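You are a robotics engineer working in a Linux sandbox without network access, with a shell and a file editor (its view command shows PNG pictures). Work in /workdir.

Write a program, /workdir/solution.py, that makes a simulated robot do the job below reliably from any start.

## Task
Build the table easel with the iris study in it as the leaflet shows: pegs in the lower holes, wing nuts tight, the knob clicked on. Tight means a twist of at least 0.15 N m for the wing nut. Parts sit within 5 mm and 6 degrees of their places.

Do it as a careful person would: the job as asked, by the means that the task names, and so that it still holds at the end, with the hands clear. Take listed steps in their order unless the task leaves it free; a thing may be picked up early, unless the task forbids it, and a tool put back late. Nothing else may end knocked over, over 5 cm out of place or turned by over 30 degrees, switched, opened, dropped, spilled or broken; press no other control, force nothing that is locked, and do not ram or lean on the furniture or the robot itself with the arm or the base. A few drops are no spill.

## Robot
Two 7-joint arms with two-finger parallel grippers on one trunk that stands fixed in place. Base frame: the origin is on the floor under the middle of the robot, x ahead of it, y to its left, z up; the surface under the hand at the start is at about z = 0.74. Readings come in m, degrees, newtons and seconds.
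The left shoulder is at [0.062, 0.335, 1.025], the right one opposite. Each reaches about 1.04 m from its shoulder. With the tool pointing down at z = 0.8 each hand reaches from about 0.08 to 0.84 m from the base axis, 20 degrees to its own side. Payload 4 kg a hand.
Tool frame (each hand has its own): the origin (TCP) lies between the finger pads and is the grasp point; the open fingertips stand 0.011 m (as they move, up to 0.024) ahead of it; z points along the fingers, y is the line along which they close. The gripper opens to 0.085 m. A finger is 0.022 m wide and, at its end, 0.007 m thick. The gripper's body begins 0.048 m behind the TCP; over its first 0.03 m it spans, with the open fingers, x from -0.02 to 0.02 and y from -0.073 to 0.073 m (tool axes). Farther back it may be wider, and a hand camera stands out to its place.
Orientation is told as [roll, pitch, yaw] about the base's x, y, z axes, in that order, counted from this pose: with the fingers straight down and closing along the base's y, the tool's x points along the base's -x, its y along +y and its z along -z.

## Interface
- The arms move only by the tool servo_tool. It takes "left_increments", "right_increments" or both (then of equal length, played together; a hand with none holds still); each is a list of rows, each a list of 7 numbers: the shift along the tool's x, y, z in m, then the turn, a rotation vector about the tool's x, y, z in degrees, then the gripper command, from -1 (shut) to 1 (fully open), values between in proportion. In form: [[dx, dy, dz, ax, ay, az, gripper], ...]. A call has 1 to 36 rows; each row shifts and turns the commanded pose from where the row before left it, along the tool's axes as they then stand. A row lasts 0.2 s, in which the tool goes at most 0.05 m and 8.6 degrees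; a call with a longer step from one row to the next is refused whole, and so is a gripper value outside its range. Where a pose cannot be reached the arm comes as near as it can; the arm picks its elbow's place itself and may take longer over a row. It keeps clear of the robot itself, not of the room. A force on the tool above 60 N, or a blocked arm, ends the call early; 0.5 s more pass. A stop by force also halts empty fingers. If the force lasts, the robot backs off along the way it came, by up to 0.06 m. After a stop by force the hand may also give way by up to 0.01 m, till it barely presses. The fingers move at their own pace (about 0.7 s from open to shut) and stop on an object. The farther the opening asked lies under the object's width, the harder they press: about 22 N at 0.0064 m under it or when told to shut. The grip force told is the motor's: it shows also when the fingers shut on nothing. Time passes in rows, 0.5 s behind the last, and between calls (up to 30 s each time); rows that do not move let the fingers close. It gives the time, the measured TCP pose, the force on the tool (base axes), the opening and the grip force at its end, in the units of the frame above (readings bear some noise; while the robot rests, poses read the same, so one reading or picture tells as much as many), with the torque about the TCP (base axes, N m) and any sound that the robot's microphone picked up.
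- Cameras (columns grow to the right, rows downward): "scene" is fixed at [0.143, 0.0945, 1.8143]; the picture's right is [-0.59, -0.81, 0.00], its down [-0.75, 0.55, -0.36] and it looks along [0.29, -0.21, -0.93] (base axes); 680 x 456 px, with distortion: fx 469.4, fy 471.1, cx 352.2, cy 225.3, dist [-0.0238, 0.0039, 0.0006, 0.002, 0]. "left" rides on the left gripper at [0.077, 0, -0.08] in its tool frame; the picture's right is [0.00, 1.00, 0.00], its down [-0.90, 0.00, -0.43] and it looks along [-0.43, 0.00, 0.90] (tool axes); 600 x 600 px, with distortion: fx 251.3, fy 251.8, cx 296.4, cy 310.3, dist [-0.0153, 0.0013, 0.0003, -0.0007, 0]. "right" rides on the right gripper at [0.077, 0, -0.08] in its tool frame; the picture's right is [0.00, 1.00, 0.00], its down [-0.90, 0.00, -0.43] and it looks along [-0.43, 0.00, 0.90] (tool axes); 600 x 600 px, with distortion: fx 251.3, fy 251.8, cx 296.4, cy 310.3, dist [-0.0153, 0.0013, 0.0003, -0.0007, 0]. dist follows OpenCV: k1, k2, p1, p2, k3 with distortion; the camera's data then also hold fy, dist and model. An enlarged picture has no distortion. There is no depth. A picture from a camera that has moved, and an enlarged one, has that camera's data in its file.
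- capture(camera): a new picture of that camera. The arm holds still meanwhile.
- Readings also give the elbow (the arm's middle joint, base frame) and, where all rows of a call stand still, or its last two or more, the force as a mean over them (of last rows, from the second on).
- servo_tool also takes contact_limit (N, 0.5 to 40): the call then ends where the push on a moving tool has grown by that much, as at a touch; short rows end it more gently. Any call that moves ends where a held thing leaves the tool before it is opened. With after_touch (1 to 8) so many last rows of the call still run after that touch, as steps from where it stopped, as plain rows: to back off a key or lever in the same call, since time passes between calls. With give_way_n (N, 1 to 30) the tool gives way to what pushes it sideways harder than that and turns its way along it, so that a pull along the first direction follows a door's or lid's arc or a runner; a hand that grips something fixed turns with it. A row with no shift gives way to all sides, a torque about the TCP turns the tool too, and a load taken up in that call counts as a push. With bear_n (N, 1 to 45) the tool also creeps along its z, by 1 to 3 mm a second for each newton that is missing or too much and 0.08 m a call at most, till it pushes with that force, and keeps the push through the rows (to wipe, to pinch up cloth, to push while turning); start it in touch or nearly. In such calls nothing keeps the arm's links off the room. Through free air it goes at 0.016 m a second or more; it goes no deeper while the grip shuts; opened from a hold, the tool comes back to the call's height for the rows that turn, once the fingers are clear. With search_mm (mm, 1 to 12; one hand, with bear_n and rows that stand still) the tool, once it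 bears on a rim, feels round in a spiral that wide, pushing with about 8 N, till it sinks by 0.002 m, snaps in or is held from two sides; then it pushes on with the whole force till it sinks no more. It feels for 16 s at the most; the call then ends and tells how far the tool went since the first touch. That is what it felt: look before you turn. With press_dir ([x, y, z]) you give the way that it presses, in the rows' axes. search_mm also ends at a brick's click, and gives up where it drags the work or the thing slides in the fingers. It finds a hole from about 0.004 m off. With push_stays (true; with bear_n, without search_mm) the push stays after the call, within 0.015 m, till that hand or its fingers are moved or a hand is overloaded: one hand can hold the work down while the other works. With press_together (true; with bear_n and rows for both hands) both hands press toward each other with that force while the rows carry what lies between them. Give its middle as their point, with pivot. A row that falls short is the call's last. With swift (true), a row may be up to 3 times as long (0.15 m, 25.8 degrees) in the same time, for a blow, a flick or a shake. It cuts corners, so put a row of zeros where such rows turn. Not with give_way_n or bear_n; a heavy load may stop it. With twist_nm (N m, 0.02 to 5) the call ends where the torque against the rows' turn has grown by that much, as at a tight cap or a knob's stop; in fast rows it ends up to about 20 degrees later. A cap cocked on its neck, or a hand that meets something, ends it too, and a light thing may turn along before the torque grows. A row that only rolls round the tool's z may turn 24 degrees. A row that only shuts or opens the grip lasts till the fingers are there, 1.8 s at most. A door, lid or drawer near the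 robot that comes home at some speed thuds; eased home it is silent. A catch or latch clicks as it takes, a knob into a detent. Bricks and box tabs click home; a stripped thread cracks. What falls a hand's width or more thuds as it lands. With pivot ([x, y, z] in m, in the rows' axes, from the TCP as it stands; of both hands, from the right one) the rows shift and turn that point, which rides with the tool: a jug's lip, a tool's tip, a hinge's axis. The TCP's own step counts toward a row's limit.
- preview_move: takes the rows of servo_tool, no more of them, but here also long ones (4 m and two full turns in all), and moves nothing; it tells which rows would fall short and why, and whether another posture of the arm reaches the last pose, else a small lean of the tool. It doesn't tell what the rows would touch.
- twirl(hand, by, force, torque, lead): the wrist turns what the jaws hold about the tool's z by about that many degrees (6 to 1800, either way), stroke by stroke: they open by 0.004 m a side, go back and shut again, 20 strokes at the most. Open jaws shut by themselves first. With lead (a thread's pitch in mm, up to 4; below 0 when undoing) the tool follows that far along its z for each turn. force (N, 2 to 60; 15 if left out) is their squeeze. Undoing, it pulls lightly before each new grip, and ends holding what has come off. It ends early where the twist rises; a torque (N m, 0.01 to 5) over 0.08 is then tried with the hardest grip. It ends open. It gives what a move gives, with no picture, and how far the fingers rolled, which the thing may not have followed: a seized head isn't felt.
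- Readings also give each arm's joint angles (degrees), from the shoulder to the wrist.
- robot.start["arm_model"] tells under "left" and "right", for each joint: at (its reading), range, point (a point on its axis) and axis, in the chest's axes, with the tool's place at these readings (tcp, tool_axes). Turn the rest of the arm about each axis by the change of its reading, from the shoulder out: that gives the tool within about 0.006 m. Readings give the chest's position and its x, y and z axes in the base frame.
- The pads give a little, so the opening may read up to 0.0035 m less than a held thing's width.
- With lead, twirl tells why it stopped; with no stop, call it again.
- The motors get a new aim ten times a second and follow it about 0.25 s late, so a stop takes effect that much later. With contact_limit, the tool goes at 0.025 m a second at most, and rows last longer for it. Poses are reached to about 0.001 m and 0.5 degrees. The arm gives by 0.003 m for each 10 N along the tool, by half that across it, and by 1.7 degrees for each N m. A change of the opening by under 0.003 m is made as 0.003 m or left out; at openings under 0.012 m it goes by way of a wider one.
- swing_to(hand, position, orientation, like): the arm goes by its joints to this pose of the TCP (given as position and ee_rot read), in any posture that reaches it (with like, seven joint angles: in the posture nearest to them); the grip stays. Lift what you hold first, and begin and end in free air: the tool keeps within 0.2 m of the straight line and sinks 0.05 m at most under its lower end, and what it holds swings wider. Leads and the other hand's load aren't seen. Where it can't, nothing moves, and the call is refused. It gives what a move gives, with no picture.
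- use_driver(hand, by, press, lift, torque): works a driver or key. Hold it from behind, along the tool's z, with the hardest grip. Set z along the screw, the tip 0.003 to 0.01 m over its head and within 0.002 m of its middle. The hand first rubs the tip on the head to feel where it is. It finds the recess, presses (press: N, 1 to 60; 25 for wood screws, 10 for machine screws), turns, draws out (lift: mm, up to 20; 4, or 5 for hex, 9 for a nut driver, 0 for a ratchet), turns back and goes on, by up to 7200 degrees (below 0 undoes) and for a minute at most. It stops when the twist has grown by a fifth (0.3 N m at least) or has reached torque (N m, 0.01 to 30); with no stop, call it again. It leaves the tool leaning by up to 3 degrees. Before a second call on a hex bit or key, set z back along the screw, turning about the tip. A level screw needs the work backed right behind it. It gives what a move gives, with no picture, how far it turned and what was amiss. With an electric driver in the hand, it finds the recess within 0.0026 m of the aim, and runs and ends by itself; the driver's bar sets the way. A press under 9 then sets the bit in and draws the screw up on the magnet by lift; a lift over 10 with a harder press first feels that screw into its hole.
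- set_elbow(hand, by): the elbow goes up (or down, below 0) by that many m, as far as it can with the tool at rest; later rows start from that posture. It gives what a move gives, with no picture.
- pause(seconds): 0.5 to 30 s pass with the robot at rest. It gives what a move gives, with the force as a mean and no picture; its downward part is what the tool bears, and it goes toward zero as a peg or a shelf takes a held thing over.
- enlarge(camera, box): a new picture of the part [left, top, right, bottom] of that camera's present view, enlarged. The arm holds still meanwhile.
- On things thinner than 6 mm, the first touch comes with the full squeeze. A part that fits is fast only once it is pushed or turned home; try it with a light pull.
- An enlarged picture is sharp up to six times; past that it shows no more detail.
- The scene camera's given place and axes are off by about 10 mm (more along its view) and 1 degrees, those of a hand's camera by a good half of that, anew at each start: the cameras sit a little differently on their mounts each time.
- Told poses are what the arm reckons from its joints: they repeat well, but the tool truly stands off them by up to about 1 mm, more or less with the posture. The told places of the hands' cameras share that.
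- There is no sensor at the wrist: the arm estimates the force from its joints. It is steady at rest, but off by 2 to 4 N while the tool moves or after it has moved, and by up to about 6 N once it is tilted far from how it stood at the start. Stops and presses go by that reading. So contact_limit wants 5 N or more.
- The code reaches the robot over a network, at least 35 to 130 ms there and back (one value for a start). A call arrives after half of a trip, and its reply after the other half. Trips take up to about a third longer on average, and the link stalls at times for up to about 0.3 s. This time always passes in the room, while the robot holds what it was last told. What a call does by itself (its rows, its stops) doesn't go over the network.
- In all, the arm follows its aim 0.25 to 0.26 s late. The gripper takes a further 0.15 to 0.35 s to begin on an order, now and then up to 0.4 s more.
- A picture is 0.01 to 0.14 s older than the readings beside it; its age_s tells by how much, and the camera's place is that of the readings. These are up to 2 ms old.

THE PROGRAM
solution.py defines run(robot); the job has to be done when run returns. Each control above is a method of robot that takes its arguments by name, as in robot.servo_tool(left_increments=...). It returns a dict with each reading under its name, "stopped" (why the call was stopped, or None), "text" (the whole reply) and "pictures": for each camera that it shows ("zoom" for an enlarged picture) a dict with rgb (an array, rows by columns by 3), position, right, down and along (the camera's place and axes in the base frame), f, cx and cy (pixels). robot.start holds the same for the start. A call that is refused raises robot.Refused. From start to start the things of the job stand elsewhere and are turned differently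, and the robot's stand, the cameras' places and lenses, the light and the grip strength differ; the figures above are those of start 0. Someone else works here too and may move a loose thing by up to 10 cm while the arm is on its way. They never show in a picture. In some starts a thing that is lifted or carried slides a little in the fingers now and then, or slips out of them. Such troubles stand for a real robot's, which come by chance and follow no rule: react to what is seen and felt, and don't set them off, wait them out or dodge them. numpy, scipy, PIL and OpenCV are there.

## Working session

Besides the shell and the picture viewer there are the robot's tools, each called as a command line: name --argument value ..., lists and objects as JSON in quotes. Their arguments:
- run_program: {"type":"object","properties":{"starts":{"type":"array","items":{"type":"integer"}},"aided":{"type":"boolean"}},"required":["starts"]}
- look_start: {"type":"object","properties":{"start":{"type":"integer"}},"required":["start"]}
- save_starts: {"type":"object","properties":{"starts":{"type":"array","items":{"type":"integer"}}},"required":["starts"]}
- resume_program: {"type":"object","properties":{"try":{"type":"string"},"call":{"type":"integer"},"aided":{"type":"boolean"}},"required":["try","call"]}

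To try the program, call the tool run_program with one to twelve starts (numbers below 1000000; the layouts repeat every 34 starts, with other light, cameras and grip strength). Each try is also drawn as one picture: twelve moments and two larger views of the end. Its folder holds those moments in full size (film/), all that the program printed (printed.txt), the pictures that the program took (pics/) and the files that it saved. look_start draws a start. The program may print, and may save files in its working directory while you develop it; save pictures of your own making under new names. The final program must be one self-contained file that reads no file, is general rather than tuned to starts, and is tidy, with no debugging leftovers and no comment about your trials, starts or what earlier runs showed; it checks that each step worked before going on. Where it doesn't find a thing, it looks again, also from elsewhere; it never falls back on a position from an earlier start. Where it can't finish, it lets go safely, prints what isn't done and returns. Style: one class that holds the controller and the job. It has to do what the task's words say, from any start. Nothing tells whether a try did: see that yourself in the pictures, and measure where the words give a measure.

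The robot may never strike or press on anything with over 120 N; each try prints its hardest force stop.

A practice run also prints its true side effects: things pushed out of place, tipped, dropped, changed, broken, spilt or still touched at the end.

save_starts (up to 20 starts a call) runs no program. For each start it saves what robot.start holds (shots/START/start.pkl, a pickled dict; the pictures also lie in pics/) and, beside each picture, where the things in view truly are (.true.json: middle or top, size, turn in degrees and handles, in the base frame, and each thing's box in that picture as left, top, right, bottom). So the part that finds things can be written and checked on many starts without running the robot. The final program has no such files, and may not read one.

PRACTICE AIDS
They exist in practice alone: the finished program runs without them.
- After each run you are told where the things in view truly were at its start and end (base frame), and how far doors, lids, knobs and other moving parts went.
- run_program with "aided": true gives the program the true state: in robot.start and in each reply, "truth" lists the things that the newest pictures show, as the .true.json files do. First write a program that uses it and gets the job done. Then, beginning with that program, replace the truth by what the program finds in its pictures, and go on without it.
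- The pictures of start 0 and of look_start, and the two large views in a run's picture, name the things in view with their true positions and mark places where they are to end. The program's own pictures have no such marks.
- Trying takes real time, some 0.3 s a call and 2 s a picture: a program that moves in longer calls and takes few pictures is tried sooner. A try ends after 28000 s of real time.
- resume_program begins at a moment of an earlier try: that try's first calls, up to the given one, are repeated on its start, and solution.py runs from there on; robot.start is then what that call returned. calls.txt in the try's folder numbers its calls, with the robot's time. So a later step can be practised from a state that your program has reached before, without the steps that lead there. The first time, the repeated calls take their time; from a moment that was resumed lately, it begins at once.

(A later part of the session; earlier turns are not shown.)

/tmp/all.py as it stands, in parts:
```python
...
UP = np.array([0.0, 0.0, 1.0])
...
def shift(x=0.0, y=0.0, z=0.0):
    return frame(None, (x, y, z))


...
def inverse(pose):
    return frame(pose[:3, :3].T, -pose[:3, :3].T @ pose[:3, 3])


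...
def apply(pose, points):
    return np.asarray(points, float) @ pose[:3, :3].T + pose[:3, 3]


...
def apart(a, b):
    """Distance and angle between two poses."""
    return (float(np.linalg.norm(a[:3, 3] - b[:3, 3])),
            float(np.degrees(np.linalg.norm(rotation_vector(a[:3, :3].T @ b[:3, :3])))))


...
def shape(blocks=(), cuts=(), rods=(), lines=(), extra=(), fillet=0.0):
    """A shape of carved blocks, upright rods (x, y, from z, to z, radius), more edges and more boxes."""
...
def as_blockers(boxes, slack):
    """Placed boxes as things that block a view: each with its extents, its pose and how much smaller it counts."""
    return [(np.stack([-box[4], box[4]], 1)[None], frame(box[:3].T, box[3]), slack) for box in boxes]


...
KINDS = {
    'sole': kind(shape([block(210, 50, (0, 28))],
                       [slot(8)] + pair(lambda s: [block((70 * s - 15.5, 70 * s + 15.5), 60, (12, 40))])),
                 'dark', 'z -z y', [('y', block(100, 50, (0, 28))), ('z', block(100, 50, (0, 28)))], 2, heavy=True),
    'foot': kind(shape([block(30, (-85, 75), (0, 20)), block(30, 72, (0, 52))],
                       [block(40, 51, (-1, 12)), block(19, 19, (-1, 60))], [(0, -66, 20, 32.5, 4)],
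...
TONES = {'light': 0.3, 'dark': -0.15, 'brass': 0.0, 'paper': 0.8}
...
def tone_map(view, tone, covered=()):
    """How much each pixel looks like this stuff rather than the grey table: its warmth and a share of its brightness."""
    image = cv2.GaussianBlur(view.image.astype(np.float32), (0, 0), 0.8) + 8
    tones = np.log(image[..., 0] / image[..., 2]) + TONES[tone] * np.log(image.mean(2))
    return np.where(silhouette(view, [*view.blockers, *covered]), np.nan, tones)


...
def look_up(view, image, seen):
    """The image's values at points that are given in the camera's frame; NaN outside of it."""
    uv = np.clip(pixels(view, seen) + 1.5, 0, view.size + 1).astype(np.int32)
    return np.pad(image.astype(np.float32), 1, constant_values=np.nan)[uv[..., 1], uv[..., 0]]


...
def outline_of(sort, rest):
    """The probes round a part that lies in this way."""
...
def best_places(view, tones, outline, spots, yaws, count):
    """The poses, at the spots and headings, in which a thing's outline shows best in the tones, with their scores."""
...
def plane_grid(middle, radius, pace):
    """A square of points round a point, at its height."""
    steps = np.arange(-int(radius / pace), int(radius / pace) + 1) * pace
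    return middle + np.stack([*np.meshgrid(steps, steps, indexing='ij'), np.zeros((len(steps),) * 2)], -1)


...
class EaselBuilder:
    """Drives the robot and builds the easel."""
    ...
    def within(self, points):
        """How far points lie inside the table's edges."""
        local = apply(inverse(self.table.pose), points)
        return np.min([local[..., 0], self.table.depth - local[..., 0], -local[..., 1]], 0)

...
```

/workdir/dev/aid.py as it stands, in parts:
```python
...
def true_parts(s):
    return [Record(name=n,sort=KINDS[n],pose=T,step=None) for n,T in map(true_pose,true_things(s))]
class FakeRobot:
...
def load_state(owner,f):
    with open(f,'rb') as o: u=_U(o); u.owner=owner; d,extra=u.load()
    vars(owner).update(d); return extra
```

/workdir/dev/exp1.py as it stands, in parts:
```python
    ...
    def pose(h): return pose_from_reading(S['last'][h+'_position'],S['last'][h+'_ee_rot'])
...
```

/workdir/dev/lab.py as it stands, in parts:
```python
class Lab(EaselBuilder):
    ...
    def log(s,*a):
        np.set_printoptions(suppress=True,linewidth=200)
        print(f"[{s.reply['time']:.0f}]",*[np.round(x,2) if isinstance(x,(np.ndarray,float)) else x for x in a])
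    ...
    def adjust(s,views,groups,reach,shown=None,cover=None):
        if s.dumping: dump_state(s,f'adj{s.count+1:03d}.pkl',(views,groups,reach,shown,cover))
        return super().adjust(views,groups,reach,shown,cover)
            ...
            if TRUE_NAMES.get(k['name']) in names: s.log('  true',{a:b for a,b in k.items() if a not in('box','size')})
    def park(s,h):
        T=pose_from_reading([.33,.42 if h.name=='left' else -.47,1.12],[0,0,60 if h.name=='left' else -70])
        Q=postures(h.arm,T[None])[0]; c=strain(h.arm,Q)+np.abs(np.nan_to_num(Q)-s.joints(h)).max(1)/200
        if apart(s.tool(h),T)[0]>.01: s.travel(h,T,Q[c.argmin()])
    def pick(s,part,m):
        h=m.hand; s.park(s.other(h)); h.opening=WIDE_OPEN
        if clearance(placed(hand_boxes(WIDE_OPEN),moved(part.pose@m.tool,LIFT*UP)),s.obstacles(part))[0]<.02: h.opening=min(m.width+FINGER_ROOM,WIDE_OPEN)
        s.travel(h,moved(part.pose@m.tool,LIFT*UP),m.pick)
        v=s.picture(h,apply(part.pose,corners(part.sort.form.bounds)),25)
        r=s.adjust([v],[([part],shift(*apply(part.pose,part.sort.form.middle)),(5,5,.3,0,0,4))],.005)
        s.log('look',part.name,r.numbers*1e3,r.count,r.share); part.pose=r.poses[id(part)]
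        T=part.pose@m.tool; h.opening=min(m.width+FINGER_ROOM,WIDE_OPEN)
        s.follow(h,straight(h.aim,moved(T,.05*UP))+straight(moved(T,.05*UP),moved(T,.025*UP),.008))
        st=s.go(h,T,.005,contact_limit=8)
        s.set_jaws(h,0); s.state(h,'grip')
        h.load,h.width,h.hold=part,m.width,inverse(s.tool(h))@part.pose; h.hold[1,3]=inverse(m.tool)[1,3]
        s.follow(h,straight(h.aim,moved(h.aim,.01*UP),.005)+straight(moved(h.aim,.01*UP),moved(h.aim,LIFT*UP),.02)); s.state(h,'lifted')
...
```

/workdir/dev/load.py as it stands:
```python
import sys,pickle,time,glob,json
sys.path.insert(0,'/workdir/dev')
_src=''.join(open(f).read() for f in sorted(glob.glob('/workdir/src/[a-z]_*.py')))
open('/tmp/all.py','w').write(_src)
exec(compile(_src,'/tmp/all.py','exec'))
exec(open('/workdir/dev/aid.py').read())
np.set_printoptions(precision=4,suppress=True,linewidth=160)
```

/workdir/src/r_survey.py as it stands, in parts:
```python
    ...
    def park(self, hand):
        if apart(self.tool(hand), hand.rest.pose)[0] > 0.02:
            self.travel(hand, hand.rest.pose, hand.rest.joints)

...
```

View /tmp/m2.png

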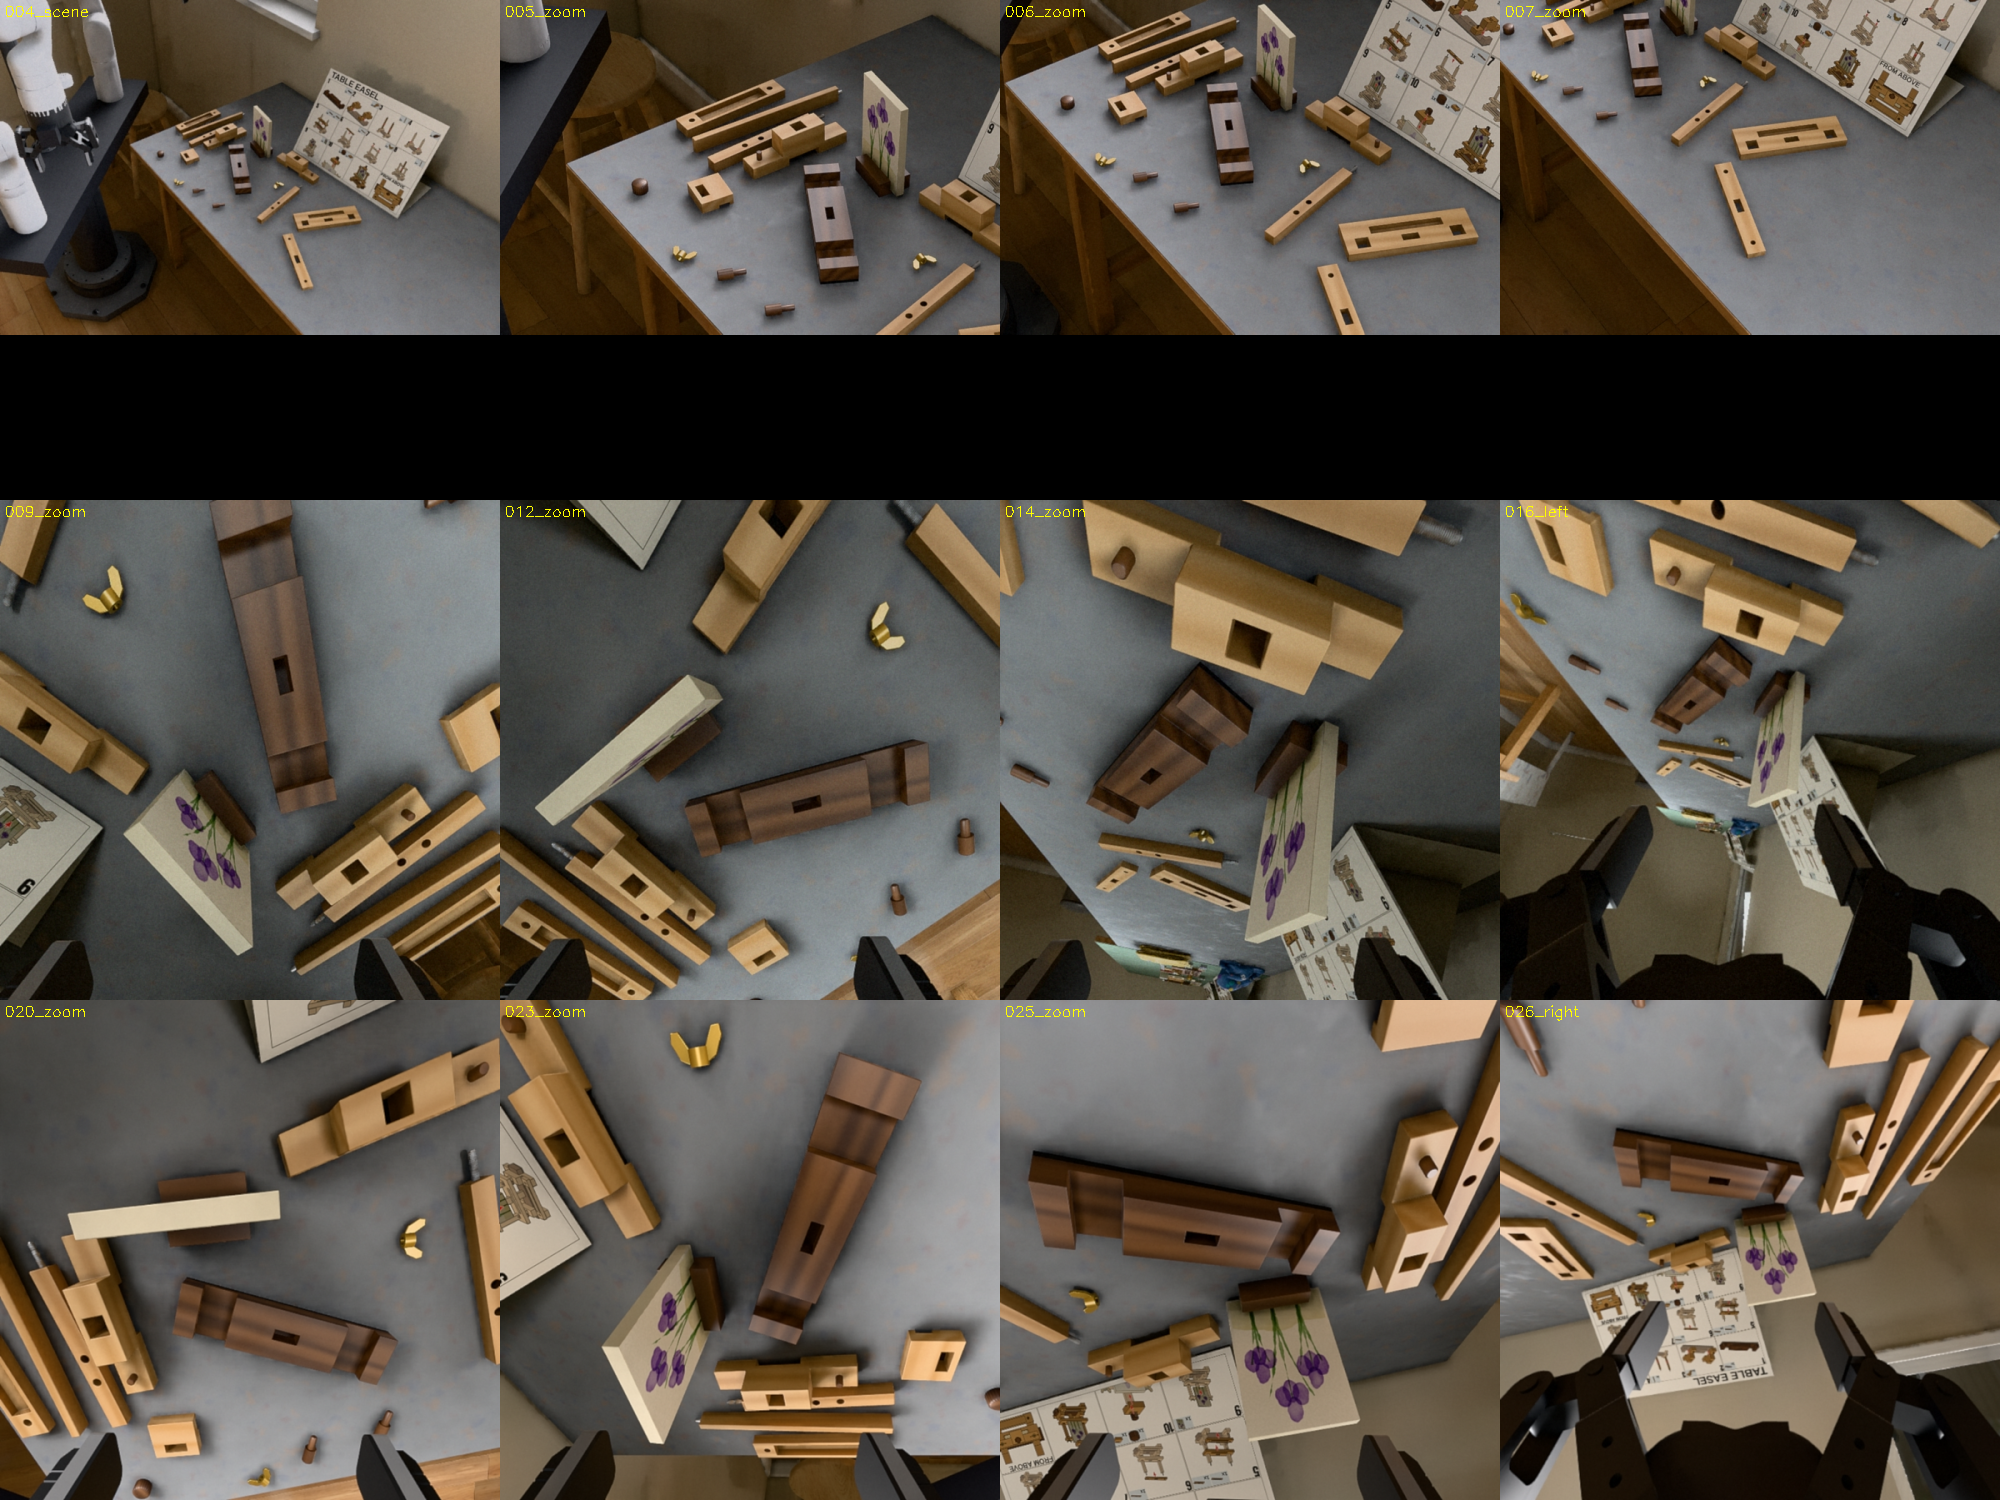

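```bash
cd /workdir; python3 - <<'E'
s=open('dev/lab.py').read()
i=s.index("    def park(s,h):"); j=s.index("    def pick(s,part,m):")
s=s[:i]+s[j:]
open('dev/lab.py','w').write(s)
E
cat >> src/r_survey.py <<'E'

    def covering(self, without=None):
        """What is known to stand on the table, as things that block a view."""
        return [(part.sort.form.solids, part.pose, -0.001) for part in self.parts
                if part is not without and part.pose is not None]

    def guesses(self, view, names, any_way):
        """Yields parts of these kinds wherever their outlines show on the table in a view."""
        covered = self.covering() + as_blockers(self.fixtures['leaflet'], -0.01)
        tones = {tone: tone_map(view, tone, covered) for tone in TONES}
        points = plane_grid(self.middle + 0.01 * UP, 0.7, 0.003)
        warmth = look_up(view, np.fmax(tones['light'], tones['paper'] - 0.5 * np.log(np.median(view.image))),
                         apply(inverse(view.pose), points))
        warmth[self.within(points) < -0.01] = np.nan
        risen = warmth - ndimage.grey_opening(np.nan_to_num(warmth, nan=-9), 31) > 0.2
        bare = ndimage.grey_opening(np.nan_to_num(warmth, nan=9), 31)
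        risen = ndimage.binary_dilation(warmth - bare > 0.2, iterations=5) & (self.within(points) > 0)
        spots = points[risen] - 0.01 * UP
        for name in names if len(spots) else ():
            sort = KINDS[name]
            for rest in sort.rests if any_way else sort.rests[:1]:
                outline = outline_of(sort, rest)
                pace = float(np.clip(np.degrees(0.007 / np.ptp(outline.points[..., :2], axis=(0, 1)).max()), 2, 15))
                for place, score in best_places(view, tones[sort.tone], outline, spots, np.arange(0, 360, pace), 10):
                    if score > 0.3:
                        yield Record(name=name, sort=sort, pose=place @ rest, step=None, contrast=score, rest=rest)
E
cat > /tmp/f.py <<'E'
exec(open('/workdir/dev/load.py').read())
import sys
def label(g,T):
    best=(9,0)
    for t in T:
        if t.name==g.name:
            d=np.linalg.norm(apply(t.pose,t.sort.form.middle)-apply(g.pose,g.sort.form.middle))
            a=min(apart(t.pose@k,g.pose)[1] for k in t.sort.alike)
            best=min(best,(d,a))
    return best
for n in map(int,sys.argv[1].split(',')):
    s=EaselBuilder(FakeRobot(n)); views=load_state(s,f'/workdir/runs/039_start{n}/survey.pkl'); T=true_parts(n)
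    for vi in map(int,sys.argv[2].split(',')):
        v=views[vi]; t=time.time()
        G=list(s.guesses(v,list(KINDS),False)); t1=time.time()
        rows=[]
        for g in G:
            r=s.adjust([v],[([g],shift(*apply(g.pose,g.sort.form.middle)),(3,3,0,0,0,3+12*(g.name in('peg','nut','clamp'))))],.005); g.pose=r.poses[id(g)]
            d,a=label(g,T); rows.append((g.name,r.share,r.count,g.contrast,d,a))
        print(n,vi,len(G),round(t1-t,1),round(time.time()-t1,1))
        for k in KINDS: print('  ',k,' '.join(f"{'*' if d<.035 and a<20 else '~' if d<.035 else ''}{sh:.2f}/{c}/{ct:.2f}" for nm,sh,c,ct,d,a in sorted(rows,key=lambda r:-r[1]) if nm==k))
E
python3 /tmp/f.py 33,1 1,2
```

```text
33 1 120 19.9 1.0
   sole 0.29/152/0.89 0.26/147/0.91 0.25/142/0.89 0.25/138/0.91 0.23/136/0.89 0.21/143/0.90 0.18/142/0.89 0.16/140/0.89 0.15/142/0.90 0.11/142/0.90
   foot 0.56/111/0.95 0.27/114/0.96 0.26/107/0.94 0.25/114/0.93 0.24/115/0.96 0.23/109/0.93 0.18/109/0.95 0.17/109/0.93 0.15/97/0.93 0.08/102/0.93
   upright 0.53/87/1.00 0.52/86/1.00 0.52/87/1.00 0.51/86/1.00 0.50/86/1.00 0.49/85/1.00 0.34/89/1.00 0.34/89/1.00 0.29/70/1.00 0.22/87/1.00
   peg 0.57/14/1.00 0.57/14/1.00 0.36/14/1.00 0.33/15/1.00 0.33/15/1.00 0.27/15/1.00 0.27/15/1.00 0.13/15/1.00 0.07/15/1.00 0.00/15/1.00
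   trough 0.49/129/0.98 *0.40/135/0.94 0.37/128/0.96 0.36/130/1.00 *0.35/131/0.94 *0.35/135/0.94 0.33/129/1.00 0.33/126/0.96 0.32/129/1.00 *0.31/131/0.96
   ledge 0.42/165/0.87 0.42/165/0.86 0.39/147/0.89 0.37/161/0.92 0.35/158/0.91 0.29/159/0.85 0.27/147/0.89 0.16/151/0.87 0.14/147/0.86 0.14/146/0.88
   rail 0.63/90/1.00 0.62/89/1.00 0.57/86/0.97 0.57/86/0.93 0.56/89/0.96 0.55/89/0.98 0.52/88/1.00 0.52/87/0.98 0.45/86/0.99 0.38/85/1.00
   nut 0.82/22/1.00 0.45/20/0.99 0.42/19/0.98 0.37/19/0.99 0.35/17/0.96 0.32/19/1.00 0.28/18/1.00 0.25/20/0.95 0.23/22/0.96 0.22/18/0.97
   mast 0.61/102/0.99 0.43/103/1.00 0.34/104/1.00 0.33/89/1.00 0.30/89/0.99 0.30/88/1.00 0.29/89/0.99 *0.26/104/1.00 0.22/78/0.98 0.13/108/0.97
   study 0.29/96/1.00 0.23/96/1.00 0.22/58/1.00 0.15/88/1.00 0.14/90/1.00 0.07/85/1.00 0.07/89/1.00 0.06/85/1.00 0.03/91/1.00 0.03/95/1.00
   clamp 0.75/52/1.00 0.50/42/1.00 0.48/52/1.00 0.43/56/1.00 0.41/56/1.00 0.40/57/1.00 0.34/58/1.00 0.33/51/1.00 0.32/47/1.00 0.12/49/1.00
   knob 0.38/16/1.00 0.36/14/1.00 0.31/13/1.00 0.31/13/1.00 0.29/14/1.00 0.23/13/1.00 0.15/13/1.00 0.14/14/1.00 0.14/14/1.00 0.08/13/1.00
33 2 120 22.9 0.9
   sole 0.31/129/0.88 0.26/117/0.88 0.23/119/0.91 0.21/121/0.91 0.20/119/0.90 0.19/120/0.88 0.17/121/0.88 0.15/119/0.89 0.15/120/0.91 0.08/117/0.87
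   foot 0.37/97/0.97 0.30/92/0.95 0.27/97/0.96 0.26/97/0.94 0.20/91/0.95 0.16/85/0.95 0.16/95/0.95 0.14/94/0.94 0.14/88/0.94 0.10/93/0.95
   upright *0.98/82/1.00 0.82/85/1.00 0.61/75/1.00 0.58/74/1.00 0.58/74/1.00 0.57/72/1.00 0.56/73/1.00 0.53/74/1.00 0.33/76/1.00 0.31/75/1.00
   peg 0.38/13/1.00 0.36/11/1.00 0.33/12/1.00 0.33/12/1.00 0.25/12/1.00 0.23/13/1.00 0.21/14/1.00 0.15/13/1.00 0.15/13/1.00 0.00/13/1.00
   trough 0.56/110/0.99 0.44/130/0.98 0.44/131/0.96 0.40/109/0.99 0.40/109/0.96 *0.37/113/0.95 *0.37/111/0.95 0.36/110/0.97 0.36/108/0.98 0.35/109/0.97
   ledge *0.93/183/1.00 ~0.72/182/1.00 ~0.59/184/0.94 0.45/139/0.85 0.43/136/0.92 0.41/136/0.86 0.39/133/0.86 0.30/138/0.90 0.23/142/0.87 0.16/127/0.88
   rail 0.64/91/0.98 0.63/76/1.00 0.62/91/0.98 0.61/77/1.00 0.58/76/0.99 0.58/76/0.99 0.57/74/0.99 0.54/76/0.99 0.47/73/1.00 0.44/72/0.97
   nut 0.84/19/0.99 0.50/18/0.99 0.38/16/0.99 0.33/15/0.98 0.32/19/0.99 0.31/16/1.00 0.25/16/0.97 0.20/15/1.00 0.20/15/0.98 0.12/17/0.97
   mast 0.66/86/1.00 0.44/86/1.00 0.39/92/0.94 0.38/92/0.96 0.37/95/0.93 0.36/94/0.95 0.34/88/1.00 0.33/88/1.00 0.10/89/0.93 0.08/89/0.92
   study ~0.33/70/1.00 0.24/68/1.00 0.18/78/1.00 0.15/80/1.00 0.13/69/1.00 0.13/77/1.00 0.12/73/1.00 0.09/82/1.00 0.08/71/1.00 0.05/79/1.00
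   clamp 0.86/43/1.00 0.70/47/1.00 0.65/46/1.00 0.57/42/1.00 0.43/44/1.00 0.41/44/1.00 0.40/35/1.00 0.39/36/1.00 0.35/48/1.00 0.28/40/1.00
   knob 0.50/12/1.00 0.46/13/1.00 0.45/11/1.00 0.33/12/1.00 0.27/11/1.00 0.27/11/1.00 0.27/11/1.00 0.25/12/1.00 0.18/11/1.00 0.18/11/1.00
1 1 120 18.4 0.9
   sole *0.81/118/1.00 *0.79/118/0.98 0.51/119/0.78 0.50/119/0.78 0.47/118/0.74 0.35/119/0.72 0.33/125/0.69 0.32/119/0.72 0.18/103/0.69 0.17/122/0.70
   foot *0.80/66/1.00 *0.76/85/1.00 ~0.69/68/1.00 ~0.49/86/0.98 0.47/87/0.85 0.44/77/0.79 0.41/87/0.82 0.41/80/0.79 0.40/86/0.86 0.40/86/0.79
   upright 0.65/72/0.97 *0.65/71/1.00 *0.61/72/1.00 0.60/72/0.90 0.56/71/1.00 0.54/72/1.00 ~0.52/71/0.92 0.43/72/0.78 0.41/71/0.88 0.39/72/0.79
   peg *0.73/11/1.00 *0.67/12/1.00 0.55/11/1.00 0.46/13/1.00 0.42/12/1.00 ~0.36/11/1.00 0.36/11/1.00 0.36/11/1.00 0.33/12/1.00 0.17/12/1.00
   trough *0.74/114/1.00 *0.70/113/1.00 0.57/81/0.75 0.52/81/0.70 0.47/113/0.74 0.42/112/0.75 0.39/113/0.75 0.38/113/0.73 0.36/114/0.71 0.33/112/0.72
   ledge 0.54/149/0.70 0.52/143/0.75 0.49/143/0.71 0.48/149/0.63 0.48/149/0.75 0.45/148/0.61 0.43/148/0.64 0.19/149/0.61 0.12/147/0.61 0.10/144/0.61
   rail 0.70/56/0.75 0.68/79/0.95 0.66/79/0.94 0.62/78/0.67 0.53/79/0.98 0.52/79/1.00 0.45/78/0.93 0.35/79/0.69 0.35/78/0.72 0.32/78/0.92
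   nut *0.93/15/1.00 *0.75/16/1.00 0.50/16/0.99 0.50/16/0.89 0.38/16/0.86 0.31/16/0.90 0.24/17/0.87 0.19/16/0.83 0.18/17/0.86 0.12/17/0.90
   mast *0.89/83/1.00 0.87/84/1.00 0.33/79/0.83 0.33/83/0.82 0.32/84/0.82 0.32/85/0.81 0.32/79/0.82 0.31/80/0.82 0.31/77/0.82 0.23/84/0.84
   study 0.52/50/1.00 0.50/50/1.00 0.50/50/1.00 0.49/49/1.00 0.48/50/1.00 0.46/48/1.00 0.41/49/1.00 0.37/41/1.00 0.34/47/1.00 0.20/49/1.00
   clamp *0.98/43/1.00 ~0.71/42/1.00 ~0.48/42/1.00 0.48/42/0.83 ~0.44/43/1.00 0.33/43/0.80 0.26/42/0.84 0.24/42/0.79 0.21/42/0.82 ~0.08/37/0.86
   knob *1.00/11/1.00 *1.00/11/1.00 *1.00/10/0.99 *1.00/10/0.98 *1.00/11/0.98 *0.91/11/1.00 *0.91/11/1.00 0.55/11/0.95 0.50/10/1.00 0.50/10/0.96
1 2 120 18.8 0.8
   sole *0.77/120/0.99 *0.76/120/0.98 0.53/120/0.75 0.50/121/0.78 0.47/120/0.74 0.47/116/0.76 0.35/122/0.71 0.34/126/0.70 0.34/122/0.75 0.23/128/0.71
   foot *0.80/86/1.00 *0.79/68/1.00 ~0.67/69/1.00 ~0.53/87/0.98 0.43/89/0.85 0.40/82/0.79 0.40/87/0.87 0.40/88/0.83 0.35/89/0.81 0.34/87/0.85
   upright *0.64/72/1.00 *0.62/73/1.00 0.60/73/0.90 0.58/74/1.00 0.56/73/0.98 0.54/71/0.93 0.51/72/1.00 0.51/72/0.89 0.48/71/0.88 0.39/72/0.95
   peg *0.75/12/1.00 *0.73/11/1.00 0.58/12/1.00 0.42/12/1.00 0.42/12/1.00 0.42/12/0.99 0.30/10/1.00 0.25/12/1.00 0.18/11/1.00 0.17/12/1.00
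   trough *0.68/116/1.00 *0.63/116/1.00 0.61/114/1.00 0.57/114/1.00 0.49/108/0.79 0.49/84/0.76 0.47/113/0.75 0.39/79/0.76 0.38/92/0.79 0.38/116/0.76
   ledge *0.80/111/1.00 ~0.62/117/1.00 0.53/152/0.70 0.53/152/0.73 0.51/145/0.76 0.49/145/0.72 0.47/118/0.66 0.46/151/0.62 0.16/152/0.64 0.16/152/0.63
   rail *0.83/78/1.00 *0.79/78/1.00 0.66/80/0.95 0.65/80/0.94 0.51/81/1.00 0.49/79/0.92 0.49/76/0.73 0.48/79/0.96 0.44/80/0.98 0.32/81/0.71
   nut *0.88/16/1.00 *0.81/16/1.00 0.47/17/0.98 0.38/16/0.82 0.35/17/0.92 0.31/16/0.84 0.27/15/0.87 0.25/16/0.83 0.20/15/0.92 0.12/16/0.91
   mast 0.94/85/1.00 *0.93/85/1.00 0.35/74/0.85 0.35/75/0.86 0.34/85/0.81 0.34/71/0.85 0.31/86/0.81 0.21/85/0.79 0.21/72/0.80 0.20/86/0.79
   study 0.61/49/1.00 0.51/51/1.00 0.44/41/1.00 0.43/51/1.00 0.39/41/1.00 0.38/50/1.00 0.26/50/1.00 0.22/50/1.00 0.21/53/1.00 0.18/50/1.00
   clamp *0.98/44/1.00 ~0.79/43/1.00 ~0.45/44/1.00 ~0.44/43/1.00 0.41/44/0.81 0.41/37/0.87 0.37/43/0.82 0.30/43/0.82 0.20/41/0.85 0.17/41/0.83
   knob *1.00/10/0.98 *0.91/11/1.00 *0.82/11/1.00 *0.82/11/1.00 *0.82/11/0.98 *0.82/11/0.95 *0.73/11/1.00 0.73/11/0.95 *0.70/10/0.97 0.55/11/0.98
```

```bash
cd /workdir; cat > /tmp/g.py <<'E'
exec(open('/workdir/dev/load.py').read())
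ims=[]
for n,vis in ((33,(2,4,8)),(1,(2,4,8)),(3,(2,5,9)),(13,(1,4,8))):
    s=EaselBuilder(FakeRobot(n)); views=load_state(s,f'/workdir/runs/039_start{n}/survey.pkl')
    row=[];row2=[]
    for vi in vis:
        v=views[vi]; v.blockers=[]; w=tone_map(v,'brass'); g=np.percentile(w,20)
        a=cv2.applyColorMap(np.clip((w-g+.1)/1.4*255,0,255).astype(np.uint8),cv2.COLORMAP_TURBO)
        f=lambda im:cv2.resize(im,(int(330*im.shape[1]/im.shape[0]),330),interpolation=cv2.INTER_AREA)
        row+= [f(a)]+([f(v.image[:,:,::-1])] if vi>3 else [])
    ims.append(np.hstack(row))
cv2.imwrite('/tmp/m.png',np.vstack(ims))
E
python3 /tmp/g.py
```

```text
(no output)
```

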